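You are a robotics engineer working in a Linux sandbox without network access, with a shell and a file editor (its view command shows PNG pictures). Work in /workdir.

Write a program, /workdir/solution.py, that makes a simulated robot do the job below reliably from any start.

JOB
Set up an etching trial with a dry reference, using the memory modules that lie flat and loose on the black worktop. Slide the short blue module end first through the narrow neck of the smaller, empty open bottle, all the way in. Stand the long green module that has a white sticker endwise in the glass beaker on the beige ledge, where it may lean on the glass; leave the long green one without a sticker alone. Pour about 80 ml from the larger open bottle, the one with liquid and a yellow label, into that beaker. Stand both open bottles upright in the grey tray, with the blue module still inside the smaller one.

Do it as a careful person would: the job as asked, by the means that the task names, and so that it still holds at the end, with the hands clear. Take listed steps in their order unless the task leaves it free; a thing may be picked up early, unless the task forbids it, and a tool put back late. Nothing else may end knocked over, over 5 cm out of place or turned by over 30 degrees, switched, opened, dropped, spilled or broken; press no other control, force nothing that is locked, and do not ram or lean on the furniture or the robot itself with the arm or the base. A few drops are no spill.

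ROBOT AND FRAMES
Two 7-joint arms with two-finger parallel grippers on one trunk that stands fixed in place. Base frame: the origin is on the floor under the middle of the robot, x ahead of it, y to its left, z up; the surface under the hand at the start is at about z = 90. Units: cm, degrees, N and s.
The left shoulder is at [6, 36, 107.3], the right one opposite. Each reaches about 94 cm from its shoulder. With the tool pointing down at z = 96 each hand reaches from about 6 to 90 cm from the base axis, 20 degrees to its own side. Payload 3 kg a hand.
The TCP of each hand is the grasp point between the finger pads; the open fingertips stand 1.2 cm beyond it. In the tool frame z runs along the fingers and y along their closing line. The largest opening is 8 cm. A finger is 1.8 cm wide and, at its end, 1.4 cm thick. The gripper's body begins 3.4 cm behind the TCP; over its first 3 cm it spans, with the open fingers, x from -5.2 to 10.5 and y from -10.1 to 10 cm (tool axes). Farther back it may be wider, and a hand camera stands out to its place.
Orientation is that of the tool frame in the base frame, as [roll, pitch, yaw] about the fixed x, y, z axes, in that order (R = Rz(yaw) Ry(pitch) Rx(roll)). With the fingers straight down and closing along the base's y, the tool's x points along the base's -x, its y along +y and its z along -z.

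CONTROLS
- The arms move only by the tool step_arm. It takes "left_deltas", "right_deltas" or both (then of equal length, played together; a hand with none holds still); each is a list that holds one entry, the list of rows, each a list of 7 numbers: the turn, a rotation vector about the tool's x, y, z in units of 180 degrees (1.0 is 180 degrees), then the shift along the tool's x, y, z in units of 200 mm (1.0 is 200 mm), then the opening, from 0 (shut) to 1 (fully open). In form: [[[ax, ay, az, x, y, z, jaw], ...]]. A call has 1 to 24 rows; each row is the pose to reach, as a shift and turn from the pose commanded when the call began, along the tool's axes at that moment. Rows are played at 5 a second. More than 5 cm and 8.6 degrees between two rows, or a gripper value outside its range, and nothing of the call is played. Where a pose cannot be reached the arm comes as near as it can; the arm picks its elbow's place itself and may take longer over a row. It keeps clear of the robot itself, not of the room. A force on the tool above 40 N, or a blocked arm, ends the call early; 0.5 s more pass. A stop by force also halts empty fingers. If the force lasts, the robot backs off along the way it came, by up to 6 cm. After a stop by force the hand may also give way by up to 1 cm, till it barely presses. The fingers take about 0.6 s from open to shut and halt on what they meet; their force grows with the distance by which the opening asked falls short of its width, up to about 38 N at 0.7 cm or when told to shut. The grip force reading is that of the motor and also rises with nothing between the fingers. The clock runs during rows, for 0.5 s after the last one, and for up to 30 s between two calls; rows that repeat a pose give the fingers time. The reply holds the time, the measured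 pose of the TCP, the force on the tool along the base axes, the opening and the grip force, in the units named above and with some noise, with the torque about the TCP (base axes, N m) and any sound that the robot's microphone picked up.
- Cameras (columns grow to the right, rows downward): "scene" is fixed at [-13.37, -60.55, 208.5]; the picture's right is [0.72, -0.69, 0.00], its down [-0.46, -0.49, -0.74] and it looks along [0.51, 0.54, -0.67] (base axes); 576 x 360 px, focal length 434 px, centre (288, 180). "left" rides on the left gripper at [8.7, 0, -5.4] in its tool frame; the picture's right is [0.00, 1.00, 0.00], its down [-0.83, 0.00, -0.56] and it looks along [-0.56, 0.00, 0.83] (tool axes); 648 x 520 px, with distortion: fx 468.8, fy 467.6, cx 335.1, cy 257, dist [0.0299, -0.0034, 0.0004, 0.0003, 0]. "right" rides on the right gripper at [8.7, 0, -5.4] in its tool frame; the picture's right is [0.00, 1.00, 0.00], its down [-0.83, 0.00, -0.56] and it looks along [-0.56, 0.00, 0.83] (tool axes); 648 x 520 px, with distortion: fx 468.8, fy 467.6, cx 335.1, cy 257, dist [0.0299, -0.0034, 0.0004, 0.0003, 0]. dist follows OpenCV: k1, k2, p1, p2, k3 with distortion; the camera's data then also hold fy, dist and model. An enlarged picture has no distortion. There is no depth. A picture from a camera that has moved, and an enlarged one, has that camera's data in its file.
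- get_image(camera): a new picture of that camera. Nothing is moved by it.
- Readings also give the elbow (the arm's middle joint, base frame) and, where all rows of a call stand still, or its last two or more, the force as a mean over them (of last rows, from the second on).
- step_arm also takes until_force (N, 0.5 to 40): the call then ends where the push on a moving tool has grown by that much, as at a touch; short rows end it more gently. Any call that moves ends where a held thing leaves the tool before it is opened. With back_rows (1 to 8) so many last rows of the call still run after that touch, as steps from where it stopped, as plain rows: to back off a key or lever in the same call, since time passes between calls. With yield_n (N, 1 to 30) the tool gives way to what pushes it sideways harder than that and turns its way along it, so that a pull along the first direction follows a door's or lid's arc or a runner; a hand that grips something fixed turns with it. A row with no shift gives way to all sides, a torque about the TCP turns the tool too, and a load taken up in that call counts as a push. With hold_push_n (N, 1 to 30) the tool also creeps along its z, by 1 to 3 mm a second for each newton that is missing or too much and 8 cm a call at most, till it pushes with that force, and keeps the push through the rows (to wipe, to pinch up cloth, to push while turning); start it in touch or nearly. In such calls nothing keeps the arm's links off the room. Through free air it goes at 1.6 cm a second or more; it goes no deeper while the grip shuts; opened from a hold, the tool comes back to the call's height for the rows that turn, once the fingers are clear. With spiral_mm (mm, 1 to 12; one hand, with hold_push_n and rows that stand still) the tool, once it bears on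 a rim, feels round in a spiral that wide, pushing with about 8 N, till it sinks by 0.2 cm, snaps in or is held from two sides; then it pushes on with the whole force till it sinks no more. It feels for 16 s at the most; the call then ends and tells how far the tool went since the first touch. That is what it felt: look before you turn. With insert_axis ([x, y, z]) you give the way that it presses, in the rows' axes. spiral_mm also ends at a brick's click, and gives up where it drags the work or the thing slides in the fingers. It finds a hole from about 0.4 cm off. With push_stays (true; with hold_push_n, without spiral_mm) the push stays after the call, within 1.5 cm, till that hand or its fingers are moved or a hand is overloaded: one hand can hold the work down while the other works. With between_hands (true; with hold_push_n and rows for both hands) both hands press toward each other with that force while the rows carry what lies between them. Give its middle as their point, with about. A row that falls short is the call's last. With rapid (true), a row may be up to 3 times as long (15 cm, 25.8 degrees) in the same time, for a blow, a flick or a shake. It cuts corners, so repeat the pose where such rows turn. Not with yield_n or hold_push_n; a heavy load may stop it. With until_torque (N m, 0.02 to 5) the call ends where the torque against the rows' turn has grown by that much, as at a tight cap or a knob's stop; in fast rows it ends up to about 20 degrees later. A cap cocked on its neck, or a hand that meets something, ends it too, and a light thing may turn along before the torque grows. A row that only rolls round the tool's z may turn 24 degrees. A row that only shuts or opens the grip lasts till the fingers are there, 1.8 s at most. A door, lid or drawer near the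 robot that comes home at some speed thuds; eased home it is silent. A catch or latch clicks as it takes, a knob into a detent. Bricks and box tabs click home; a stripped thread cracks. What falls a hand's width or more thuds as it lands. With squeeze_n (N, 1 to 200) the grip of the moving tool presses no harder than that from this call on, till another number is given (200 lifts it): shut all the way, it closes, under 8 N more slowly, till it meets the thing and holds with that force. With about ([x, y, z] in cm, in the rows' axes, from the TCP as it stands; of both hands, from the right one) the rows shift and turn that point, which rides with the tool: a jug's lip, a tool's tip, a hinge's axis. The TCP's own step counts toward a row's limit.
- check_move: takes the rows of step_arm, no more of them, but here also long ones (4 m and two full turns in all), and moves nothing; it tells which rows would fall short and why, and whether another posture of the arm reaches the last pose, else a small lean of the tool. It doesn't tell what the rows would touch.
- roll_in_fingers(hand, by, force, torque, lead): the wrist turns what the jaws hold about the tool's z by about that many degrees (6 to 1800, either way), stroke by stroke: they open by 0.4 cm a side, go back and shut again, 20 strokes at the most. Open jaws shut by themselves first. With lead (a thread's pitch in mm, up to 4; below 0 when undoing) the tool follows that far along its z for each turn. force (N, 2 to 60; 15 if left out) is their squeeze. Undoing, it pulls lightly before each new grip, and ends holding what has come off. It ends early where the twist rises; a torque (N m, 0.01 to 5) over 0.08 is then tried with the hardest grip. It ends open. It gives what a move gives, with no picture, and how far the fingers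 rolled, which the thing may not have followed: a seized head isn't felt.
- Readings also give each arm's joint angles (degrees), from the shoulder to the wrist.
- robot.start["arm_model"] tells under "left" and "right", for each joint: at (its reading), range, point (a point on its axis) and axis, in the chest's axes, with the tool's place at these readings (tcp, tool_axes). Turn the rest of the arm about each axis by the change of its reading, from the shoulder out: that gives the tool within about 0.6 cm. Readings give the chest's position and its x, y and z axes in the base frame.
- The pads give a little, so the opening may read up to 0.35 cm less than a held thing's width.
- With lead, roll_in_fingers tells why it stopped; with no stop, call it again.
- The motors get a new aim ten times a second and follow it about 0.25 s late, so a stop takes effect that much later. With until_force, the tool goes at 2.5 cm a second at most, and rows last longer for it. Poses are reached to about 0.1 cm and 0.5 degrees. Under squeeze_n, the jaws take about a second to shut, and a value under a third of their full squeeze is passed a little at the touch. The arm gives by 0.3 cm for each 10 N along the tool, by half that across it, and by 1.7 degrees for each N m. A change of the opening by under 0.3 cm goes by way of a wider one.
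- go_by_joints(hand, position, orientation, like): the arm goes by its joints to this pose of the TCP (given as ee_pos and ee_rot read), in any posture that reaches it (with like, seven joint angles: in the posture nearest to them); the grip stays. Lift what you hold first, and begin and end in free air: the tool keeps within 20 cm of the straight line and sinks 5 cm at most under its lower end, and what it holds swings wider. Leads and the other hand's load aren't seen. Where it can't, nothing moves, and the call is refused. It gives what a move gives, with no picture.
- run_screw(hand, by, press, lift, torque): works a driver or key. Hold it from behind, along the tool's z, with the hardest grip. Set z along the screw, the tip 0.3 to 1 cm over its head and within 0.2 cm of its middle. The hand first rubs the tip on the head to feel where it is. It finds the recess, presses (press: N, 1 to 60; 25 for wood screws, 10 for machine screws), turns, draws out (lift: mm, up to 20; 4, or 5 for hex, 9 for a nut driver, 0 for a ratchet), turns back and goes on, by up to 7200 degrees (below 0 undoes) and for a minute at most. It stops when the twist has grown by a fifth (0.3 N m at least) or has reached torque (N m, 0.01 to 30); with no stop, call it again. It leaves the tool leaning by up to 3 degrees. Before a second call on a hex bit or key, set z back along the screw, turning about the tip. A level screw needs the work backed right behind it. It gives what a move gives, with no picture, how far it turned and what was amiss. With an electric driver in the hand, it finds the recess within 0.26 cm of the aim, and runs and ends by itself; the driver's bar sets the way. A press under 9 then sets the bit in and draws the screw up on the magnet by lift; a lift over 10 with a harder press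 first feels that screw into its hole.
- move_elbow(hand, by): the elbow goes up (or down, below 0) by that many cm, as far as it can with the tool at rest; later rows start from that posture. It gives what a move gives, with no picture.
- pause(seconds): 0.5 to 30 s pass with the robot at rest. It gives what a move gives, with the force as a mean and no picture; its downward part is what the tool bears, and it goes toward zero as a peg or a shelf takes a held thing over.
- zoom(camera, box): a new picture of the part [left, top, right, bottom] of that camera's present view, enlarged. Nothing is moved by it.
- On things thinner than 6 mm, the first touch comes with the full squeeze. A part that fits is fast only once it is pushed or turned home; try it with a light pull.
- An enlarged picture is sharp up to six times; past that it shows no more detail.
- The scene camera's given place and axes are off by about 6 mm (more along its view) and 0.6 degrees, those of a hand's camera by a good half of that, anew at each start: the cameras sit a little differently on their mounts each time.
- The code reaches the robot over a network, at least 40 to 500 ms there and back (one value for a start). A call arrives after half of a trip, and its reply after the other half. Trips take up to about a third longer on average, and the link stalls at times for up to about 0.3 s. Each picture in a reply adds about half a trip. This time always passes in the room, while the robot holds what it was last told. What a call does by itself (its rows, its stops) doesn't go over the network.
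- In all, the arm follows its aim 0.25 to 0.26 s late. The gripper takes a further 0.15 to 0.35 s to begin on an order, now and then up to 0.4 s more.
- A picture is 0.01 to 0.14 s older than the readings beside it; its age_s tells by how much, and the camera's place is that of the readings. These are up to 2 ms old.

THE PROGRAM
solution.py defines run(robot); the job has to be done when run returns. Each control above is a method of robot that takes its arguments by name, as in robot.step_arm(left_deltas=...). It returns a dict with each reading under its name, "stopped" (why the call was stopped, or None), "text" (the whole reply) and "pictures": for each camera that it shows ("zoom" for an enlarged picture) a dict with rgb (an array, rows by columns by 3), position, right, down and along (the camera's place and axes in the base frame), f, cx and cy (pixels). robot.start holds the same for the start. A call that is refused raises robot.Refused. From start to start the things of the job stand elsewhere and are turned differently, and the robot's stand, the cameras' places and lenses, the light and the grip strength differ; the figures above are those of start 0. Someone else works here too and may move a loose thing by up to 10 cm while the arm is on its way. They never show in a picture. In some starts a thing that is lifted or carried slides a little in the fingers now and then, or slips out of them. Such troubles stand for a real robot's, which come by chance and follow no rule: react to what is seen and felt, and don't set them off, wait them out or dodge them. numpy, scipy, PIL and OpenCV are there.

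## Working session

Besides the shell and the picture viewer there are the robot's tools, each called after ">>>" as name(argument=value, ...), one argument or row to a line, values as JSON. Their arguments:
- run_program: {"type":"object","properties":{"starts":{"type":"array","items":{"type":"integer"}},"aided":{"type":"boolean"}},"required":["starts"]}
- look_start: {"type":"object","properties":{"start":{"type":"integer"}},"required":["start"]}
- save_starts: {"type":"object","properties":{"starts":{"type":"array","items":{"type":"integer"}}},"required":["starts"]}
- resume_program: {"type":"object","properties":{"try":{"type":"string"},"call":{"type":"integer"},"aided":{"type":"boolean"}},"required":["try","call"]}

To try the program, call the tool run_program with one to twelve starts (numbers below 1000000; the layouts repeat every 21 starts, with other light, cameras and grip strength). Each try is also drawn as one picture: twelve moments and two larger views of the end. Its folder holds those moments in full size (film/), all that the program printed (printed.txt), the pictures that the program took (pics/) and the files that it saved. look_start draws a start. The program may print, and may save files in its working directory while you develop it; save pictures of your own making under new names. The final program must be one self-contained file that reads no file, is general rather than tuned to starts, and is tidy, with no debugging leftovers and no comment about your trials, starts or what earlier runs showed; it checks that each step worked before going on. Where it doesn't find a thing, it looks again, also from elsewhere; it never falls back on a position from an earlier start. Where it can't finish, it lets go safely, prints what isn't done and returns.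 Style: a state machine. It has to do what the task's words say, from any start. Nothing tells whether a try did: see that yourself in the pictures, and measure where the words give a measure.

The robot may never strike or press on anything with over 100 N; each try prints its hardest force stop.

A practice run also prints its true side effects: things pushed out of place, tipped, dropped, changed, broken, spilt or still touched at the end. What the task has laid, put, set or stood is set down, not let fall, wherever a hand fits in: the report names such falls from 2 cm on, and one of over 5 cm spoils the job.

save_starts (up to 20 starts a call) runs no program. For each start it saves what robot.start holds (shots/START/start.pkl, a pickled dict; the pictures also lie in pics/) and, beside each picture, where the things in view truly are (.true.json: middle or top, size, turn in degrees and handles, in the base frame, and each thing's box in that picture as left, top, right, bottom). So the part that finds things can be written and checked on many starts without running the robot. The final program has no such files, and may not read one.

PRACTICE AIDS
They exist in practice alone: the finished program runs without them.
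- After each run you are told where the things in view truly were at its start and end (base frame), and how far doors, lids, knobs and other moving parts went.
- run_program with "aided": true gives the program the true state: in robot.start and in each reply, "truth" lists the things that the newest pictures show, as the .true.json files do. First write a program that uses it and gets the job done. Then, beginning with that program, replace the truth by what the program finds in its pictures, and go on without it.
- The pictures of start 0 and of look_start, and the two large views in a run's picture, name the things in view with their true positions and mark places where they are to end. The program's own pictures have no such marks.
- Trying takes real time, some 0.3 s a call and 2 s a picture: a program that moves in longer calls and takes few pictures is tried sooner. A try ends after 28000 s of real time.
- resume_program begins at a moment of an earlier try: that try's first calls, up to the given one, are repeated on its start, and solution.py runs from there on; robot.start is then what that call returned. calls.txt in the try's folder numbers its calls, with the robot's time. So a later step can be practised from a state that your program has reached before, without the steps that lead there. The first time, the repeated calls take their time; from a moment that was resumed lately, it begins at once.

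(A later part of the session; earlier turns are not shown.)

>>> resume_program(
  try="runs/007_start0",
  call=27,
  aided=true,
)

```text
start 0: the program ran to its end; ended at 79 s after 37 calls; force stops 0; side effects: laptop memory is still touched; picture: runs/008_start0/film.png
truly, at the start (base frame, cm): laptop memory module middle [68.6, -5.7, 90.5], turned 72.0 degrees; sample bottle top [60.2, -25.4, 90.4], turned -2.0 degrees; column stand middle [98.9, 21.9, 118.0], turned -90.0 degrees; memory module middle [70.1, -4.0, 90.2], turned -99.0 degrees; beaker top [58.4, 2.9, 90.4], turned -142.0 degrees; etchant bottle middle [48.7, 22.3, 96.8], turned 178.0 degrees; lab beaker middle [58.5, 3.0, 94.7], turned -142.0 degrees; laptop tray middle [39.4, -18.2, 91.6], turned 82.0 degrees; sample bottle middle [60.2, -25.4, 94.7], turned -2.0 degrees; pump plug middle [55.7, -47.7, 107.0], turned -90.0 degrees; thick silicone tubing middle [82.7, 7.4, 108.7]; luer collar middle [81.8, 6.0, 105.6], turned -84.0 degrees; luer socket middle [81.3, 5.8, 104.8], turned -84.0 degrees; bluish PTFE tubing middle [82.9, 16.7, 105.7]; white vent plug middle [80.8, 19.8, 103.4], turned -90.0 degrees; luer socket middle [84.5, 14.4, 107.0], turned -145.0 degrees
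truly, at the end (base frame, cm): laptop memory module middle [70.6, -5.5, 101.5], turned 73.0 degrees; sample bottle top [60.2, -25.4, 90.4], turned -2.0 degrees; column stand middle [98.9, 21.9, 118.0], turned -90.0 degrees; memory module middle [69.7, -3.8, 90.1], turned -100.0 degrees; etchant bottle middle [48.7, 22.3, 96.8], turned 178.0 degrees; lab beaker middle [58.5, 3.0, 94.7], turned -142.0 degrees; laptop tray middle [39.4, -18.2, 91.6], turned 82.0 degrees; sample bottle middle [60.2, -25.4, 94.7], turned -2.0 degrees; thick silicone tubing middle [80.4, -6.8, 96.9]; memory module middle [73.3, -1.3, 90.1], turned -99.0 degrees; white tube clamp middle [84.8, -6.9, 98.8], turned to -0.0 degrees (shut 0.0, open 60.0); luer collar middle [83.2, 2.5, 100.7], turned -94.0 degrees; luer socket middle [83.5, 2.4, 101.6], turned -94.0 degrees; tube clamp catch middle [85.8, -1.7, 97.7], slid to -0.0 (shut 0.0, open 0.5); luer socket middle [81.3, 5.8, 104.8], turned -84.0 degrees; zero key middle [88.1, -5.6, 103.9], slid to -0.0 (shut 0.0, open 0.2)
truly, parts that move: white tube clamp turns from 0 (shut) to 60 (open) degrees: -0 at the start, -0 to -0 on the way, -0 at the end; tube clamp catch slides from 0 (shut) to 5 (open) mm: -0 at the start, -0 to -0 on the way, -0 at the end; zero key slides from 0 (shut) to 2 (open) mm: -0 at the start, -0 to -0 on the way, -0 at the end
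 108.4] F [-0.4, 0.2, -0.4] [0.11, -0.06, -0.17] open 2.88 37.3 q [5, 16, 15, 106, 51, 42, 92] 
      err [-0.8 -1.4  0.3] 0.0
MOVE [0.03, 0, 0]
24 step_arm right {} t 60.3  [69.74, -8.34, 108.4] F [0.1, 0.6, 0.3]  open 2.88 38.4 q [5, 16, 15, 106, 51, 42, 92] 
      err [-1.1 -1.4  0.3] 0.0
25 pause right {'seconds': 0.5} t 61.4  [69.74, -8.34, 108.4] F [0.2, 0.0, 0.8] [0.24, -0.1, -0.29] open 2.88 38.1 q [5, 16, 15, 106, 51, 42, 92] 
      err [-1.1 -1.4  0.3] 0.0
26 pause right {'seconds': 0.5} t 62.4  [69.74, -8.34, 108.4] F [0.9, 0.1, 0.2] [-0.09, 0.07, -0.11] open 2.88 37.8 q [5, 16, 15, 106, 51, 42, 92] 
      err [-1.1 -1.4  0.3] 0.0
27 pause right {'seconds': 0.5} t 63.5  [69.74, -8.34, 108.4] F [0.3, -0.6, 0.6] [0.02, 0.08, 0.06] open 2.88 37.8 q [5, 16, 15, 106, 51, 42, 92] 
      err [-1.1 -1.4  0.3] 0.0
MOVE [0, 0, -3]
28 step_arm right {} t 64.7  [69.74, -8.4, 105.33] F [-0.6, 0.0, -0.2]  open 2.88 38.3 q [5, 18, 15, 107, 54, 39, 88] 
      err [-1.1 -2.  -0.4] 0.0
29 pause right {'seconds': 0.5} t 65.7  [69.75, -8.39, 105.34] F [0.5, 0.7, -0.9] [-0.09, -0.07, -0.12] open 2.88 38.2 q [5, 18, 15, 107, 54, 39, 88] 
      err [-1.  -1.9 -0.3] 0.0
30 pause right {'seconds': 0.5} t 66.8  [69.74, -8.39, 105.34] F [0.1, -0.8, -0.6] [-0.2, 0.16, -0.12] open 2.88 38.1 q [5, 18, 15, 107, 54, 39, 88] 
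      err [-1.1 -1.9 -0.3] 0.0
31 pause right {'seconds': 0.5} t 67.8  [69.75, -8.39, 105.34] F [-1.2, -0.2, 1.6] [0.08, 0.07, 0.0] open 2.88 38.0 q [5, 18, 15, 107, 54, 39, 88] 
      err [-1.  -1.9 -0.3] 0.0
32 step_arm right {} t 68.6  [69.75, -8.39, 105.34] F [-0.7, 1.0, -0.2] [-0.06, 0.15, 0.07] open 2.88 37.9 q [5, 18, 15, 107, 54, 39, 88] 
      err [-1.  -1.9 -0.3] 0.0
33 step_arm right {} t 69.4  [69.74, -8.39, 105.34] F [0.8, -0.6, -0.4] [-0.04, -0.15, -0.26] open 2.88 37.8 q [5, 18, 15, 107, 54, 39, 88] 
      err [-1.1 -1.9 -0.3] 0.0
34 step_arm right {} t 70.2  [69.75, -8.39, 105.34] F [0.0, -0.8, 0.4] [-0.19, -0.02, 0.03] open 2.88 37.9 q [5, 18, 15, 107, 54, 39, 88] 
      err [-1.  -1.9 -0.3] 0.0
35 step_arm right {} t 73.1  [69.73, -8.39, 104.64] F [0.5, -1.0, -0.6]  open 2.88 38.1 q [5, 18, 15, 107, 54, 39, 88] 
      err [-1.2 -1.9  0.7] 0.0
36 step_arm right {} t 76.1  [69.82, -8.34, 103.69] F [-0.3, 1.0, -0.2]  open 2.88 38.1 q [5, 19, 15, 108, 55, 38, 86] 
      err [-0.3 -1.4 -0.8] 0.0
37 step_arm right {} t 79.1  [69.76, -8.3, 102.94] F [0.3, -0.6, -0.6]  open 2.88 37.9 q [5, 20, 16, 108, 55, 37, 86] 
      err [-0.9 -1.  -0.3] 0.0
```

```bash
cd /workdir; ls; ls runs src dev viz; cat src/a_core.py
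```

```text
dev
pics
runs
shots
solution.py
src
start0
viz
dev:
base.py
e1.py
e2.py
e3.py
k1.py
k2.py
k3.py
kin.py
kin2.py
mont.py
ortho.py
tab.py
x1.py
x2.py
x_common.py

runs:
002_start1
004_start0
005_start0
006_start0
007_start0
008_start0

src:
a_core.py
b_arm.py

viz:
a.png
b.png
left0.png
left1.png
left2.png
left3.png
right0.png
right1.png
right2.png
right3.png
scene0.png
scene1.png
scene2.png
scene3.png
"""Set up an etching trial: two memory modules, a measured pour, two bottles into the tray.

Units are cm and degrees. Poses are 4 x 4 matrices in the robot's base frame.
"""
from collections import Counter, namedtuple

import cv2
import numpy as np
from scipy import ndimage, optimize
from scipy.spatial.transform import Rotation

UP = np.array([0.0, 0.0, 1.0])
TABLE = 90.0
FULL_OPENING = 8.0
FINGER_TIP, FINGER_HALF_WIDTH = 1.2, 0.9

# Glassware: outline as (height, outer radius), and the radius of the opening.
Glass = namedtuple("Glass", "outline bore height radius")
GLASS = {
    "sample": Glass([(0, 2.8), (4.7, 2.8), (6.1, 2.05), (6.6, 2.35), (7.1, 2.03), (9.35, 2.03)], 1.62, 9.35, 2.8),
    "etchant": Glass([(0, 3.6), (8.1, 3.6), (10.5, 2.05), (11, 2.35), (11.5, 2.03), (13.7, 2.03)], 1.62, 13.7, 3.6),
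    "beaker": Glass([(0, 3.4), (9.1, 3.4), (9.5, 3.55)], 3.29, 9.5, 3.6),
}
GLASS_FLOOR = 0.4
TRAY_LENGTH, TRAY_WIDTH, TRAY_HEIGHT = 19.0, 12.4, 3.2
MODULE_SIZE = {"blue": (6.76, 3.0), "green": (13.33, 3.15)}


class Trouble(Exception):
    """A step did not work; the state machine decides how to go on."""


# ---------------------------------------------------------------- geometry

def unit(v):
    return np.asarray(v, float) / np.linalg.norm(v)


def heading(degrees):
    return np.array([np.cos(np.radians(degrees)), np.sin(np.radians(degrees)), 0.0])


def bearing(v):
    return np.degrees(np.arctan2(v[1], v[0]))


def wrap(degrees):
    return (degrees + 180) % 360 - 180


def pose(rotation=np.eye(3), position=(0, 0, 0)):
    T = np.eye(4)
    T[:3, :3], T[:3, 3] = rotation, position
    return T


def spin(axis, degrees):
    return Rotation.from_rotvec(unit(axis) * np.radians(degrees)).as_matrix()


def axes(z, x_hint):
    y = unit(np.cross(z, x_hint))
    return np.column_stack([np.cross(y, unit(z)), y, unit(z)])


def shifted(T, by):
    return pose(T[:3, :3], T[:3, 3] + by)


def apply(T, points):
    return np.asarray(points, float) @ T[:3, :3].T + T[:3, 3]


def rotation_between(A, B):
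    return Rotation.from_matrix(B[:3, :3] @ A[:3, :3].T).as_rotvec()


def gap(A, B):
    """Distance and angle between two poses."""
    return np.linalg.norm(B[:3, 3] - A[:3, 3]), np.degrees(np.linalg.norm(rotation_between(A, B)))


def blend(A, B, share):
    turned = Rotation.from_rotvec(rotation_between(A, B) * share).as_matrix()
    return pose(turned @ A[:3, :3], A[:3, 3] + share * (B[:3, 3] - A[:3, 3]))


def densify(poses, step, turn):
    """The path through the poses in steps of at most that length and angle."""
    path = [poses[0]]
    for A, B in zip(poses, poses[1:]):
        count = int(np.ceil(max(np.divide(gap(A, B), (step, turn)).max(), 1e-6)))
        path += [blend(A, B, k / count) for k in range(1, count + 1)]
    return path


def axis_turns(axis, radians):
    """Rotation matrices about a coordinate axis, one for each angle."""
    i, j = (axis + 1) % 3, (axis + 2) % 3
    R = np.zeros(np.shape(radians) + (3, 3))
    R[..., axis, axis] = 1
    R[..., i, i] = R[..., j, j] = np.cos(radians)
    R[..., j, i] = np.sin(radians)
    R[..., i, j] = -R[..., j, i]
    return R
```

```bash
cd /workdir; cat src/b_arm.py
```

```text
# ---------------------------------------------------------------- arm model

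JOINT_AXES = (2, 1, 2, 1, 2, 1, 2)
JOINT_OFFSETS = np.array([[0, 0, 0], [0, 0, 0], [0, 0, 0], [8.25, 0, 31.6], [-8.25, 0, 38.4],
                          [0, 0, 0], [-8.8, 0, 20.7]])
# Balls (x, y, z, radius) that enclose the right arm's links, in the frame of the joint before each.
LINK_BALLS = [
    [(0, -6, 0, 7), (0, 0, -10, 7), (0, 0, -20, 7)],
    [(0, 6, 0, 7), (0, 2, 7, 7), (0, 0, 16, 7)],
    [(0, 0, 23, 7), (5, 2, 29, 7), (8.25, 5, 31.6, 6.5)],
    [(0, -5, 0, 6.5), (-4, -1, 4, 7), (-8.25, 0, 9, 7)],
    [(0, 0, -22, 6.5), (0, 4, -17, 6), (0, 7.5, -12, 4.8), (0, 9, -6.5, 4.8), (0, 8, 0, 6), (0, 3.5, 0, 6)],
    [(0, 0, 0, 6), (-4.5, 0, -1, 5.8), (-8.8, 0, -3.5, 5.8), (-8.8, 0, 1.5, 5.4)],
]
HAND_BALLS = np.array(
    [(0, y, z, 2.3) for y in np.linspace(-8.2, 8.2, 8) for z in (-5.3, -8.4)]
    + [(0, y, -12, 2.6) for y in (-7.5, 7.5)]
    + [(0, 0, -14.5, 4.8), (-3.8, 0, -5.6, 2), (-3.8, 0, -7, 2), (5.5, 0, -8, 1.7), (9.25, 0, -6.4, 2.1)])
TOOL_LINK = 6


class Chain:
    """Kinematics of one arm; the left one is the mirror image of the right one."""

    def __init__(self, start, side):
        model = start["arm_model"][side]
        self.limits = np.array(model["range"], float)
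        self.shoulder = np.add(start["chest position"], model["point"][0])
        mirror = np.sign(model["axis"][0][2])
        self.signs = np.array([mirror, 1] * 3 + [mirror])
        self.ball_links = [link for link, balls in enumerate(LINK_BALLS) for _ in balls]
        self.link_balls = np.vstack(LINK_BALLS) * (1, mirror, 1, 1)

    def frames(self, postures):
        angles = np.radians(np.atleast_2d(postures) * self.signs)
        R, P = np.zeros((len(angles), 7, 3, 3)), np.zeros((len(angles), 7, 3))
        rotation, position = np.eye(3), self.shoulder
        for j, axis in enumerate(JOINT_AXES):
            position = position + rotation @ JOINT_OFFSETS[j]
            rotation = rotation @ axis_turns(axis, angles[:, j])
            R[:, j], P[:, j] = rotation, position
        return R, P

    def tool(self, posture):
        R, P = self.frames(posture)
        return pose(R[0, TOOL_LINK], P[0, TOOL_LINK])

    def balls(self, postures, tool_balls):
        """Centres of the balls in each posture, and their radii."""
        R, P = self.frames(postures)
        links = self.ball_links + [TOOL_LINK] * len(tool_balls)
        local = np.vstack([self.link_balls, tool_balls])
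        return np.einsum("nkab,kb->nka", R[:, links], local[:, :3]) + P[:, links], local[:, 3]

    def slack(self, postures):
        """Degrees left to the nearest joint limit or to a stretched elbow."""
        to_limit = np.minimum(postures - self.limits[:, 0], self.limits[:, 1] - postures).min(-1)
        return np.minimum(to_limit, postures[..., 3] - 32)

    def postures(self, T):
        """Postures that reach a tool pose: closed form, for a sweep of the last joint."""
        upper, fore, wrist = JOINT_OFFSETS[[3, 4, 6]]
        a, b = np.linalg.norm(upper), np.linalg.norm(fore)
        q7 = np.radians(np.arange(*self.limits[6], 3.0)) * self.signs[6]
        R6 = T[:3, :3] @ axis_turns(2, -q7)
        reach = T[:3, 3] - R6 @ wrist - self.shoulder
        found = []
        with np.errstate(invalid="ignore"):
            q4 = np.arccos(upper @ fore / (a * b)) + np.arccos(((reach ** 2).sum(1) - a * a - b * b) / (2 * a * b))
            in4, in6 = axis_turns(1, -q4) @ upper + fore, np.einsum("nab,na->nb", R6, reach)
            for flip in (1, -1):
                q6 = np.arctan2(-in6[:, 0], in6[:, 2]) + flip * np.arccos(in4[:, 2] / np.hypot(in6[:, 0], in6[:, 2]))
                in5 = np.einsum("nab,nb->na", axis_turns(1, q6), in6)
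                q5 = np.arctan2(0, in4[:, 0]) - np.arctan2(in5[:, 1], in5[:, 0])
                M = R6 @ axis_turns(1, -q6) @ axis_turns(2, -q5) @ axis_turns(1, -q4)
                for s in (1, -1):
                    found.append(np.column_stack([np.arctan2(s * M[:, 1, 2], s * M[:, 0, 2]), s * np.arccos(M[:, 2, 2]),
                                                  np.arctan2(s * M[:, 2, 1], -s * M[:, 2, 0]), q4, q5, q6, q7]))
            middle = self.limits.mean(1)
            postures = wrap(np.degrees(np.vstack(found)) * self.signs - middle) + middle
            return postures[self.slack(postures) > 8]

    def track(self, posture, poses):
        """The postures that step_arm passes on its way through the poses; None if it would stall."""
        passed = [np.array(posture, float)]
        for goal in densify([self.tool(posture)] + list(poses), 2.0, 5.0)[1:]:
            q = passed[-1]
            for _ in range(2):
                R, P = self.frames(q)
                joints = R[0, range(7), :, JOINT_AXES] * self.signs[:, None]
                jacobian = np.hstack([np.cross(joints, P[0, TOOL_LINK] - P[0]), joints]).T
                error = np.r_[goal[:3, 3] - P[0, TOOL_LINK], rotation_between(R[0, TOOL_LINK], goal)]
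                q = q + np.degrees(jacobian.T @ np.linalg.solve(jacobian @ jacobian.T + 1e-6 * np.eye(6), error))
            if np.abs(q - passed[-1]).max() > 20 or self.slack(q) < min(4, self.slack(passed[0]) - 1):
                return None
            passed.append(q)
        return np.array(passed)


# ---------------------------------------------------------------- room model

LEDGE_DEPTH = 31.5
FAR = 200.0
# The hood and its fixed equipment as (x from, x to, y from, y to, z from, z to), measured from
# the corner where the ledge's far edge meets the hood's right wall.
HOOD = np.array([
    (-LEDGE_DEPTH, FAR, -10, FAR, -FAR, TABLE - 0.8),    # ledge and worktop
    (-6.5, FAR, -FAR, 0, 0, FAR),                        # right wall
    (-12, 0, -12, 2, 0, 110),                            # plug and cord
    (-6, FAR, -FAR, FAR, 164, FAR),                      # sash
    (19, FAR, 27, FAR, 0, 148),                          # pump, stand and flasks
    (16, 25, 28, 47, 94.5, 101),                         # the pump's hose
    (8.5, 25, 49.5, 62, 0, 99),                          # flow cell
    (4.5, 25, 59.5, 78, 0, 96.5),                        # board rack
    (15, 25, 48, 74, 0, 111),                            # capped bottles
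])
MAST = np.array([(-40, -10, -12, 12, 0, 175)])


def box_distance(points, low, high):
    outside = np.maximum(low - points, points - high)
    return np.linalg.norm(np.maximum(outside, 0), axis=-1) + np.minimum(outside.max(-1), 0)


class Room:
    """Where things are, and how near a set of balls comes to them."""

    def __init__(self):
        self.corner = None      # of the ledge's far edge and the right wall
        self.glass = {}         # name: middle of the foot
        self.tray = None        # pose on the ledge, x along its length
        self.modules = {}       # name: pose of the upper face of a module that lies flat
        self.standing = None    # pose of the green module in the beaker

    def clearance(self, centres, radii, ignore=()):
        boxes = np.vstack([HOOD + np.repeat([*self.corner, 0], 2), MAST])
        distance = box_distance(centres[..., None, :], boxes[:, ::2], boxes[:, 1::2]).min(-1)
        for name, foot in self.glass.items():
            if name not in ignore:
                offset, glass = centres - foot, GLASS[name]
                profile = np.stack([np.hypot(offset[..., 0], offset[..., 1]), offset[..., 2]], -1)
                distance = np.minimum(distance, box_distance(profile, -FAR, (glass.radius, glass.height)))
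        solids = {"tray": (self.tray, (TRAY_LENGTH / 2, TRAY_WIDTH / 2, TRAY_HEIGHT)),
                  "green": (self.standing, (*np.divide(MODULE_SIZE["green"], 2), 0.3))}
        for name, (frame, half) in solids.items():
            if frame is not None and name not in ignore:
                local = apply(np.linalg.inv(frame), centres)
                distance = np.minimum(distance, box_distance(local, -np.array(half), half))
        return (distance - radii).min(-1)


# ---------------------------------------------------------------- moving an arm

SAFE_GAP = 0.8       # least clearance on a path that the tool follows exactly
ROOMY_GAP = 3.5      # clearance that is sought everywhere, and kept on the way between places
Option = namedtuple("Option", "cost poses note", defaults=(None,))


class Arm:
    """One arm: its readings, what it holds, planning and moving."""

    def __init__(self, robot, side, room):
        self.robot, self.side, self.room = robot, side, room
        self.chain = Chain(robot.start, side)
        self.other = None
        self.asked_opening = FULL_OPENING
        self.held = None                  # name of the thing in the fingers
        self.grip = None                  # its pose in the tool frame
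        self.load = np.zeros((0, 4))      # balls round it, in its own frame
        self.random = np.random.default_rng(0)
        self.read(robot.start)
        self.home = self.posture

    def read(self, reply):
        self.T = pose(Rotation.from_euler("xyz", reply[f"{self.side}_ee_rot"], degrees=True).as_matrix(),
                      reply[f"{self.side}_ee_pos"])
        self.posture = np.array(reply[f"{self.side}_joint angles"])
        self.opening = reply[f"{self.side}_opening"]

    def call(self, control, **arguments):
        try:
            reply = getattr(self.robot, control)(**arguments)
        except self.robot.Refused as refusal:
            raise Trouble(f"{control} was refused: {refusal}") from refusal
        self.read(reply)
        self.other.read(reply)
        return reply

    def tool_balls(self, opening=None):
        half = (self.opening if opening is None else opening) / 2
        fingers = [(0, side * (half + out), z, radius) for side in (1, -1)
                   for out, z, radius in ((0.7, 0.1, 1.2), (2.0, -2.2, 1.4))]
        load = np.c_[apply(self.grip, self.load[:, :3]), self.load[:, 3]] if self.held else self.load[:0]
        return np.vstack([HAND_BALLS, fingers, load])

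    def clearance(self, postures, balls, ignore=()):
        centres, radii = self.chain.balls(postures, balls)
        theirs, their_radii = self.other.chain.balls(self.other.posture, self.other.tool_balls())
        squares = (centres ** 2).sum(-1)[..., None] + (theirs[0] ** 2).sum(-1) - 2 * centres @ theirs[0].T
        to_other = (np.sqrt(np.abs(squares)) - radii[:, None] - their_radii).min((1, 2)) - 2
        tool = slice(len(self.chain.ball_links), None)
        to_own = (np.linalg.norm(centres[:, tool, None] - centres[:, None, :7], axis=-1)
                  - radii[tool, None] - radii[:7]).min((1, 2)) - 1
        return np.minimum(self.room.clearance(centres, radii, ignore), np.minimum(to_other, to_own))

    def discomfort(self, postures, balls, ignore):
        """For each posture a cost of being near things or joint limits; infinite when too near."""
        clearance = self.clearance(postures, balls, ignore)
        cost = np.maximum(ROOMY_GAP - clearance, 0) + np.maximum(30 - self.chain.slack(postures), 0) ** 2 / 200
        return np.where(clearance < SAFE_GAP, np.inf, cost)

    def path_cost(self, posture, poses, balls, ignore):
        passed = self.chain.track(posture, poses)
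        return (np.inf if passed is None else self.discomfort(passed, balls, ignore).max()), passed

    def plans(self, options, balls, ignore=()):
        """Yield (option, posture at its first pose, posture at its last), the best first."""
        ranked = []
        for option in options:
            tool = np.array([apply(T, balls[:, :3]) for T in option.poses])
            if self.room.clearance(tool, balls[:, 3], ignore).min() < SAFE_GAP:
                continue
            postures = self.chain.postures(option.poses[-1])
            if not len(postures):
                continue
            travel = np.abs(postures - self.posture).max(1) + np.abs(postures - self.home)[:, :3].max(1)
            costs = option.cost + self.discomfort(postures, balls, ignore) + travel / 120
            for _ in range(3):
                best = costs.argmin()
                if np.isfinite(costs[best]):
                    ranked.append((costs[best], option, postures[best]))
                    costs[np.abs(postures - postures[best]).max(1) < 30] = np.inf
        for _, option, last in sorted(ranked, key=lambda entry: entry[0]):
            cost, passed = self.path_cost(last, option.poses[::-1], balls, ignore)
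            if np.isfinite(cost):
                yield option, passed[-1], last

    def route(self, goal):
        """Postures that lead to the goal in straight, clear joint moves (two growing trees)."""
        balls = self.tool_balls()
        ends = np.array([self.posture, goal])
        at_ends = self.clearance(ends, balls)
        if at_ends[1] < SAFE_GAP:
            return None

        def clear(a, b):
            way = np.linspace(a, b, int(np.abs(b - a).max() / 2) + 2)
            near_ends = (at_ends - 0.3 + np.abs(way[:, None] - ends).max(2) / 8).min(1)
            return (self.clearance(way, balls) >= np.minimum(ROOMY_GAP, near_ends)).all()

        trees = [[ends[0]]], [[ends[1]]]
        way = list(ends) if clear(*ends) else None
        for attempt in range(600):
            if way:
                break
            own, opposite = trees[attempt % 2], trees[1 - attempt % 2]
            aim = self.random.normal(ends[attempt % 2] * 0.5 + self.home * 0.5, 45)
            branch = min(own, key=lambda b: np.linalg.norm(b[-1] - aim))
            node = branch[-1] + (aim - branch[-1]) * min(1, 40 / np.abs(aim - branch[-1]).max())
            if self.chain.slack(node) > 8 and clear(branch[-1], node):
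                own.append(branch + [node])
                rest = min(opposite, key=lambda b: np.linalg.norm(b[-1] - node))
                if clear(node, rest[-1]):
                    way = (own[-1] + rest[::-1])[::-1 if attempt % 2 else 1]
        if not way:
            return None
        short = [0]
        while short[-1] < len(way) - 1:
            short.append(next(k for k in range(len(way) - 1, short[-1], -1)
                              if k == short[-1] + 1 or clear(way[short[-1]], way[k])))
        return [way[k] for k in short[1:]]

    def travel(self, route):
        """Play a route, in pieces whose tool paths are nearly straight."""
        route = list(route)
        while route:
            tips = self.chain.frames(np.linspace(self.posture, route[0], 9))[1][:, TOOL_LINK]
            stray = np.linalg.norm(tips - np.linspace(tips[0], tips[-1], 9), axis=1).max()
            if stray > 12 or tips[:, 2].min() < min(tips[0, 2], tips[-1, 2]) - 3:
                route.insert(0, (self.posture + route[0]) / 2)
                continue
            goal = route.pop(0)
            T = self.chain.tool(goal)
            reply = self.call("go_by_joints", hand=self.side, position=T[:3, 3].tolist(), like=goal.tolist(),
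                              orientation=Rotation.from_matrix(T[:3, :3]).as_euler("xyz", degrees=True).tolist())
            self.check(reply)
            if np.abs(self.posture - goal).max() > 25:
                raise Trouble("the arm took another posture than planned")

    def go(self, options, balls=None, ignore=(), accept=None):
        """Travel to the first pose of the best option that can be carried out; None if there is none."""
        for option, first, last in self.plans(options, self.tool_balls() if balls is None else balls, ignore):
            route = self.route(first) if accept is None or accept(option, last) else None
            if route:
                self.travel(route)
                return option
        return None

    def check(self, reply):
        if reply["stopped"]:
            raise Trouble(f"the {self.side} arm stopped: {reply['stopped']}")

    def play(self, poses, **extras):
        """One step_arm call with a row for each pose."""
        rows = []
        for T in poses:
            step = np.linalg.inv(self.T) @ T
            turn = Rotation.from_matrix(step[:3, :3]).as_rotvec() / np.pi
            rows.append([*turn.tolist(), *(step[:3, 3] / 20).tolist(), self.asked_opening / FULL_OPENING])
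        return self.call("step_arm", **{f"{self.side}_deltas": [rows]}, **extras)

    def follow(self, poses, speed=12.0, turn_rate=24.0, **extras):
        """Move the tool through the poses, easing in and out. The speeds are means, a second."""
        fine = 8
        path = densify([self.T] + list(poses), speed / 5 / fine, turn_rate / 5 / fine)
        for part in np.array_split(np.arange(1, len(path)), int(np.ceil(len(path) / (24 * fine)))):
            count = min(24, int(np.ceil(len(part) / fine)) + 1)
            share = (1 - np.cos(np.pi * np.arange(1, count + 1) / count)) / 2
            self.check(self.play([path[part[0] - 1 + round(s * len(part))] for s in share], **extras))

    def settle(self, T, within=0.04):
        """Work off what is left of the error to a pose."""
        for _ in range(4):
            distance, angle = gap(self.T, T)
            if distance < within and angle < 0.3:
                return
            self.follow([T])

    def feel(self, way, force, step=0.1):
        """Move along a vector until the push has grown by the force. Tells whether it has."""
        path = densify([self.T, shifted(self.T, way)], step, 1)[1:]
        return any(self.play(path[k:k + 24], until_force=force)["stopped"] for k in range(0, len(path), 24))

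    def set_opening(self, opening, **extras):
        self.asked_opening = opening
        return self.play([self.T] * 3, **extras)
```

```bash
cd /workdir; cat dev/x_common.py dev/x1.py dev/x2.py dev/mont.py dev/ortho.py; head -c 6000 runs/008_start0/printed.txt
```

```text
import pickle, time, sys
np.set_printoptions(precision=2, suppress=True, linewidth=200)
class Spy:
    def __init__(s, robot): s.r=robot; s.start=robot.start; s.Refused=robot.Refused; s.n=0; s.truth={}; s.note(robot.start)
    def note(s,r):
        t=r.get('truth') or []
        if isinstance(t,dict): t=t['things']
        for x in t:
            if 'centre' in x and 'size' in x:
                n=x['name']
                if n=='memory module':
                    if x['size'][1]<3.1 or (x['tilt']==90 and x['yaw']==-116): continue
                s.truth[n]=x
    def __getattr__(s,name):
        def f(**k):
            t=time.time(); s.n+=1; r=getattr(s.r,name)(**k); s.note(r)
            h='left' if ('left_deltas' in k or k.get('hand')=='left') else 'right'
            ex={a:b for a,b in k.items() if a not in('left_deltas','right_deltas','position','orientation','like','hand')}
            if 'clock' in r: print(s.n,name,h,ex,'t',r['clock'],'STOP '+r['stopped'] if r['stopped'] else '',r[h+'_ee_pos'],'F',r[h+'_contact_force'],r.get(h+'_mean force',''),'open',r[h+'_opening'],r[h+'_grasp_force'],'q',np.round(r[h+'_joint angles']).astype(int).tolist(),[l for l in r['text'].split('\n') if 'sound' in l or 'hear' in l or 'short' in l] or '')
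            else: print(s.n,name,ex)
            return r
        return f
def setup(robot):
    robot=Spy(robot); room=Room(); t=robot.truth
    room.corner=np.array(t['column stand']['centre'][:2])-[98.9,21.9]+[63.2,-43.5]
    for n,k in dict(sample='sample bottle',etchant='etchant bottle',beaker='lab beaker').items(): room.glass[n]=np.r_[t[k]['centre'][:2],TABLE]
    room.tray=pose(spin(UP,t['laptop tray']['yaw']),np.r_[t['laptop tray']['centre'][:2],TABLE])
    L,R=Arm(robot,'left',room),Arm(robot,'right',room); L.other,R.other=R,L
    return robot,room,L,R
def snap(arm,name,box=None):
    r=arm.robot.get_image(camera=arm.side) if box is None else arm.robot.zoom(camera=arm.side,box=[float(b) for b in box])
    p=dict(r['pictures'][arm.side if box is None else 'zoom']); cv2.imwrite(name+'.png',p['rgb'][...,::-1])
    p['T']={a.side:a.T for a in (arm,arm.other)}; p['opening']=arm.opening; p['truth']=dict(arm.robot.truth); pickle.dump(p,open(name+'.pkl','wb')); return p
CAM=pose(np.column_stack([[0,1,0],[-.8263,0,-.5633],[-.5633,0,.8263]]),[8.65,0,-5.35])
def view_options(target,dirs,dist):
    out=[]
    for d in dirs:
        d=unit(d)
        for roll in range(0,360,30):
            R=spin(d,roll)@axes(-d,[0.3,1,0.01]); out.append(Option(0,[pose(R,np.array(target)+d*dist)@np.linalg.inv(CAM)]))
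    return out
def zbox(w,c=(335,257)): return [c[0]-w/2,c[1]-w*.4,c[0]+w/2,c[1]+w*.4]
def module_grasp(centre,d,L,tilt,s):
    c,sn=np.cos(np.radians(tilt)),np.sin(np.radians(tilt))
    R=axes(d*sn-UP*c,d*c+UP*sn)
    corner=np.array(centre)-d*(L/2-s)
    return pose(R,corner-R@[-FINGER_HALF_WIDTH,0,FINGER_TIP])
def run(robot):
    robot,room,L,R=setup(robot)
    b=robot.truth['laptop memory module']; d=heading(b['yaw'])
    G=module_grasp([*b['centre'][:2],90.45],d,6.76,45,0.9)
    o=R.go([Option(0,[shifted(G,UP*14),shifted(G,UP*4),G])],R.tool_balls(4.4)); print(o)
    R.asked_opening=4.4
    snap(R,'hover')
    R.follow([shifted(G,UP*3)]); R.settle(shifted(G,UP*3))
    snap(R,'pre')
    L.go(view_options(G[:3,3],[heading(a)*np.cos(.4)+UP*np.sin(.4) for a in (130,150,170,190)],30))
    R.follow([shifted(G,UP*.5)]); R.settle(shifted(G,UP*.5))
    print('touch',R.feel(-UP*1.0,2.0,0.04), R.T[:3,3]-G[:3,3])
    R.call('pause',seconds=1); print(R.T[:3,3]-G[:3,3])
    snap(L,'touchL',zbox(110)); snap(R,'touchR')
    R.set_opening(0); R.call('pause',seconds=1)
    snap(L,'gripL',zbox(110)); snap(R,'gripR')
    R.follow([shifted(R.T,UP*1.5)],speed=2)
    snap(L,'liftL',zbox(110)); snap(R,'liftR')
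    R.follow([shifted(R.T,UP*12)])
    snap(R,'upR')
    print(robot.truth['laptop memory module'],robot.truth['memory module'])
def run(robot):
    print([k for k in robot.start], list(robot.start['pictures']))
    if 'arm_model' not in robot.start: robot.start['arm_model']=pickle.load(open('/workdir/shots/0/start.pkl','rb'))['arm_model']
    robot=Spy(robot); room=Room(); room.corner=np.array([63.2,-43.5])
    room.glass=dict(sample=np.array([60.2,-25.4,90]),etchant=np.array([48.7,22.3,90]),beaker=np.array([58.4,2.9,90]))
    room.tray=pose(spin(UP,82),[39.4,-18.2,90])
    L,R=Arm(robot,'left',room),Arm(robot,'right',room); L.other,R.other=R,L; R.asked_opening=0
    L.travel(L.route(L.home*0+[11.2, -30.1, -7.3, 122.0, -3.5, 87.8, 5.0]))
    base=R.T; cmd=np.zeros(3); rng=np.random.default_rng(0)
    def rel(d,n=3,hold=0):
        nonlocal cmd
        cmd=cmd+d; s=base[:3,:3].T@d/20
        rows=[[0,0,0,*(s*min(1,(k+1)/n)).tolist(),0] for k in range(n+hold)]
        R.call('step_arm',right_deltas=[rows]); print('      err',(R.T[:3,3]-base[:3,3]-cmd)*10, gap(R.T,base)[1])
    for d in ([0,0,3],[2,0,0],[0,0.05,0],[0,0.05,0],[0,-0.1,0],[0.03,0,0],[0,0,-3]):
        print('MOVE',d); rel(np.array(d,float))
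        for k in range(3):
            R.call('pause',seconds=0.5); print('      err',(R.T[:3,3]-base[:3,3]-cmd)*10, gap(R.T,base)[1])
    for k in range(3): rel(np.zeros(3),1)
    for k in range(3): rel(np.array([0,0,-.8]),12)
import cv2,numpy as np,sys
def mont(files,cols,out,scale=1.0,labels=None):
    ims=[cv2.imread(f) if isinstance(f,str) else f for f in files]
    h=max(i.shape[0] for i in ims); w=max(i.shape[1] for i in ims)
    rows=(len(ims)+cols-1)//cols
    M=np.zeros((rows*h,cols*w,3),np.uint8)
    for k,i in enumerate(ims):
        i=i.copy()
        if labels: cv2.putText(i,str(labels[k]),(5,20),0,0.7,(0,0,255),2)
        M[k//cols*h:k//cols*h+i.shape[0],k%cols*w:k%cols*w+i.shape[1]]=i
    if scale!=1: M=cv2.resize(M,None,fx=scale,fy=scale,interpolation=cv2.INTER_AREA if scale<1 else cv2.INTER_CUBIC)
    cv2.imwrite(out,M)
if __name__=='__main__':
    for c in ['left','right','scene']:
        for j,r in enumerate([range(0,6),range(6,12),range(12,18),range(18,24)]):
            mont([f'shots/{s}/pics/000_{c}.png' for s in r],3,f'viz/{c}{j}.png',1,list(r))
import numpy as np, cv2, pickle
def project(p,P):
    d=np.asarray(P,float)-p['position']; z=d@p['along']; x=d@p['right']/z; y=d@p['down']/z
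    if 'dist' in p:
        k1,k2,p1,p2,k3=p['dist']; r=x*x+y*y; g=1+r*(k1+r*(k2+r*k3))
        x,y=x*g+2*p1*x*y+p2*(r+2*x*x),y*g+p1*(r+2*y*y)+2*p2*x*y
    return np.stack([p['cx']+p['f']*x,p['cy']+p.get('fy',p['f'])*y],-1)
def ortho(p,o,u,v,ur,vr,s=50,grid=True):
    U,V=np.meshgrid(np.arange(ur[0],ur[1],1/s),np.arange(vr[1],vr[0],-1/s))
    uv=project(p,np.array(o)+U[...,None]*np.array(u)+V[...,None]*np.array(v)).astype(np.float32)-0.5
    im=cv2.remap(p['rgb'][...,::-1].copy(),uv[...,0],uv[...,1],cv2.INTER_CUBIC)
    if grid:
        g=im.copy(); st=1 if s>15 else 5
        for a in range(int(np.ceil(ur[0]/st))*st,int(ur[1])+1,st):
            x=int(round((a-ur[0])*s)); cv2.line(g,(x,0),(x,im.shape[0]),(0,0,255),1); cv2.putText(im,str(a),(x+2,12),0,.4,(255,0,0),1)
        for a in range(int(np.ceil(vr[0]/st))*st,int(vr[1])+1,st):
            y=int(round((vr[1]-a)*s)); cv2.line(g,(0,y),(im.shape[1],y),(0,0,255),1); cv2.putText(im,str(a),(2,y-2),0,.4,(255,0,0),1)
        im=cv2.addWeighted(im,.7,g,.3,0)
    return im
['stopped', 'text', 'clock', 'left_ee_pos', 'left_ee_rot', 'left_contact_force', 'left_moment', 'left_opening', 'left_grasp_force', 'left_joint angles', 'left_elbow', 'right_ee_pos', 'right_ee_rot', 'right_contact_force', 'right_moment', 'right_opening', 'right_grasp_force', 'right_joint angles', 'right_elbow', "right joints allow a turn about the tool's z of", 'chest position', 'chest axes', 'truth', 'pictures', 'arm_model'] []
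1 go_by_joints left {} t 33.5  [35.72, -11.23, 101.72] F [0.0, 0.1, -0.1]  open 7.99 0.1 q [-11, -3, 74, 135, -72, 36, 80] 
2 go_by_joints left {} t 35.5  [52.35, 15.62, 115.19] F [0.2, -0.1, 0.0]  open 7.99 0.1 q [0, -16, 34, 128, -38, 62, 42] 
3 go_by_joints left {} t 37.4  [44.97, 35.08, 124.85] F [0.4, -1.0, 0.0]  open 7.99 0.0 q [10, -30, -6, 122, -3, 88, 5] 
MOVE [0, 0, 3]
4 step_arm right {} t 38.6  [67.72, -8.35, 108.47] F [0.3, 0.7, -0.4]  open 2.88 37.4 q [5, 12, 15, 110, 53, 41, 91] 
      err [-1.  -1.5  1. ] 0.0
5 pause right {'seconds': 0.5} t 39.6  [67.71, -8.34, 108.43] F [-0.1, -0.3, 0.2] [0.06, -0.09, -0.09] open 2.88 37.6 q [5, 12, 15, 110, 53, 41, 90] 
      err [-1.1 -1.4  0.6] 0.0
6 pause right {'seconds': 0.5} t 40.7  [67.71, -8.34, 108.44] F [0.0, -1.2, 0.5] [-0.07, -0.19, -0.09] open 2.88 38.4 q [5, 12, 15, 110, 53, 41, 90] 
      err [-1.1 -1.4  0.7] 0.0
7 pause right {'seconds': 0.5} t 41.7  [67.71, -8.34, 108.44] F [-0.2, 0.2, -0.7] [-0.11, -0.1, -0.29] open 2.88 38.5 q [5, 12, 15, 110, 53, 41, 90] 
      err [-1.1 -1.4  0.7] 0.0
MOVE [2, 0, 0]
8 step_arm right {} t 42.9  [69.73, -8.35, 108.47] F [0.2, -0.1, -0.6]  open 2.88 37.9 q [5, 16, 15, 106, 51, 42, 92] 
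      err [-0.9 -1.5  1. ] 0.0
9 pause right {'seconds': 0.5} t 44.0  [69.73, -8.35, 108.49] F [0.3, 1.0, -0.1] [-0.17, -0.21, -0.13] open 2.88 37.5 q [5, 16, 15, 106, 51, 42, 92] 
      err [-0.9 -1.5  1.2] 0.0
10 pause right {'seconds': 0.5} t 45.0  [69.73, -8.35, 108.49] F [-0.1, 0.3, 0.3] [0.12, -0.06, -0.05] open 2.88 38.2 q [5, 16, 15, 106, 51, 42, 92] 
      err [-0.9 -1.5  1.2] 0.0
11 pause right {'seconds': 0.5} t 46.1  [69.73, -8.35, 108.49] F [-0.5, 0.0, 0.6] [0.32, 0.13, -0.02] open 2.88 38.5 q [5, 16, 15, 106, 51, 42, 92] 
      err [-0.9 -1.5  1.2] 0.0
MOVE [0, 0.05, 0]
12 step_arm right {} t 47.3  [69.73, -8.33, 108.38] F [-0.6, -0.3, 0.4]  open 2.88 37.8 q [5, 16, 15, 106, 51, 42, 92] 
      err [-0.9 -1.8  0.1] 0.0
13 pause right {'seconds': 0.5} t 48.3  [69.73, -8.33, 108.39] F [-0.6, 0.7, 0.1] [-0.03, 0.1, -0.12] open 2.88 38.5 q [5, 16, 15, 106, 51, 42, 92] 
      err [-0.9 -1.8  0.2] 0.0
14 pause right {'seconds': 0.5} t 49.4  [69.73, -8.33, 108.39] F [0.6, -0.4, -1.0] [-0.14, 0.46, -0.48] open 2.88 37.8 q [5, 16, 15, 106, 51, 42, 92] 
      err [-0.9 -1.8  0.2] 0.0
15 pause right {'seconds': 0.5} t 50.4  [69.73, -8.33, 108.39] F [-0.2, -0.7, 0.2] [-0.22, -0.05, 0.07] open 2.88 37.2 q [5, 16, 15, 106, 51, 42, 92] 
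      err [-0.9 -1.8  0.2] 0.0
MOVE [0, 0.05, 0]
16 step_arm right {} t 51.6  [69.73, -8.2, 108.37] F [-0.1, 0.3, 0.1]  open 2.88 38.3 q [5, 16, 15, 106, 51, 42, 92] 
      err [-0.9 -1.   0. ] 0.0
17 pause right {'seconds': 0.5} t 52.7  [69.73, -8.2, 108.38] F [-0.6, 0.9, -1.3] [0.14, 0.02, -0.36] open 2.88 38.0 q [5, 16, 15, 106, 51, 42, 92] 
      err [-0.9 -1.   0.1] 0.0
18 pause right {'seconds': 0.5} t 53.7  [69.73, -8.2, 108.38] F [-0.4, -0.3, 0.5] [-0.07, -0.11, -0.37] open 2.88 38.1 q [5, 16, 15, 106, 51, 42, 92] 
      err [-0.9 -1.   0.1] 0.0
19 pause right {'seconds': 0.5} t 54.8  [69.73, -8.2, 108.38] F [0.3, -0.3, 0.2] [-0.02, 0.27, -0.35] open 2.88 38.1 q [5, 16, 15, 106, 51, 42, 92] 
      err [-0.9 -1.   0.1] 0.0
MOVE [0, -0.1, 0]
20 step_arm right {} t 56.0  [69.73, -8.35, 108.4] F [-0.7, -0.5, 1.2]  open 2.88 37.8 q [5, 16, 15, 106, 51, 42, 92] 
      err [-0.9 -1.5  0.3] 0.0
21 pause right {'seconds': 0.5} t 57.0  [69.74, -8.34, 108.4] F [0.1, -0.5, -0.2] [-0.04, 0.0, -0.12] open 2.88 37.9 q [5, 16, 15, 106, 51, 42, 92] 
      err [-0.8 -1.4  0.3] 0.0
22 pause right {'seconds': 0.5} t 58.1  [69.74, -8.34, 108.4] F [0.3, 0.5, -0.5] [0.0, 0.03, -0.06] open 2.88 37.7 q [5, 16, 15, 106, 51, 42, 92] 
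      err [-0.8 -1.4  0.3] 0.0
23 pause right {'seconds': 0.5} t 59.1  [69.74, -8.34, 108.4] F [-0.4, 0.2, -0.4] [0.11, -0.06, -0.17] open 2.88 37.3 q [5, 16, 15, 106, 51, 42, 92] 
      err [-0.8 -1.4  0.3] 0.0
MOVE [0.03, 0, 0]
24 step_arm right {} t 60.3  [69.74, -8.34, 108.4] F [0.1, 0.6, 0.3]  open 2.88 38.4 q [5, 16, 15, 106, 51, 42, 92] 
      err [-1.1 -1.4  0.3] 0.0
25 pause right {'seconds': 0.5} t 61.4  [69.74, -8.34, 108.4] F [0.2, 0.0, 0.8] [0.24, -0.1, -0.29] open 2.88 38.1 q [5, 16, 15, 106, 51, 42, 92] 
      err [-1.1 -1.4  0.3] 0.0
26 pause right {'seconds': 0.5} t 62.4  [69.74, -8.34, 108.4] F [0.9, 0.1, 0.2] [-0.09, 0.07, -0.11] open 2.88 37.8 q [5, 16, 15, 106, 51, 42, 92] 
      err [-1.1 -1.4  0.3] 0.0
27 pause right {'seconds': 0.5} t 63.5  [69.74, -8.34, 108.4] F [0.3, -0.6, 0.6] [0.02, 0.08, 0.06] open 2.88 37.8 q [5, 16, 15, 106, 51, 42, 92] 
      err [-1.1 -1.4  0.3] 0.0
MOVE [0, 0, -3]
28 step_arm right {} t 64.7  [69.74, -8.4, 105.33] F [-0.6, 0.0, -0.2]  open 2.88 38.3 q [5, 18, 15, 107, 54, 39, 88] 
      err [-1.1 -2.  -0.4] 0.0
29 pause right {'seconds': 0.5} t 65.7  [69.75, -8.39, 105.34] F [0.5, 0.7, -0.9] [-0.09, -0.07, -0.12] open 2.88 38.2 q [5, 18, 15, 107, 54, 39, 88] 
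      err [-1.  -1.9 -0.3] 0.0
30 pause right {'seconds': 0.5} t 66.8  [69.74, -8.39, 105.34] F [0.1, -0.8, -0.6] [-0.2, 0.16, -0.12] open 2.88 38.1 q [5, 18, 15, 107, 54, 39, 88] 
      err [-1.1 -1.9 -0.3] 0.0
31 pause right {'seconds': 0.5} t 67.8  [69.75, -8.39, 105.34] F [-1.2, -0.2, 1.6] [0.08, 0.07, 0.0] open 2.88 38.0 q [5, 18, 15, 107, 54, 39, 88] 
      err [-1.  -1.9 -0.3] 0.0
32 step_arm right {} t 68.6  [69.75, -8.39, 105.34] F [-0.7, 1.0, -0.2] [-0.06, 0.15, 0.07] open 2.88 37.9 q [5, 18, 15, 107, 54, 39, 88] 
      err [-1.  -1.9 -0.3] 0.0
33 step_arm right {} t 69.4  [69.74, -8.39, 105.34] F [0.8, -0.6, -0.4] [-0.04
```

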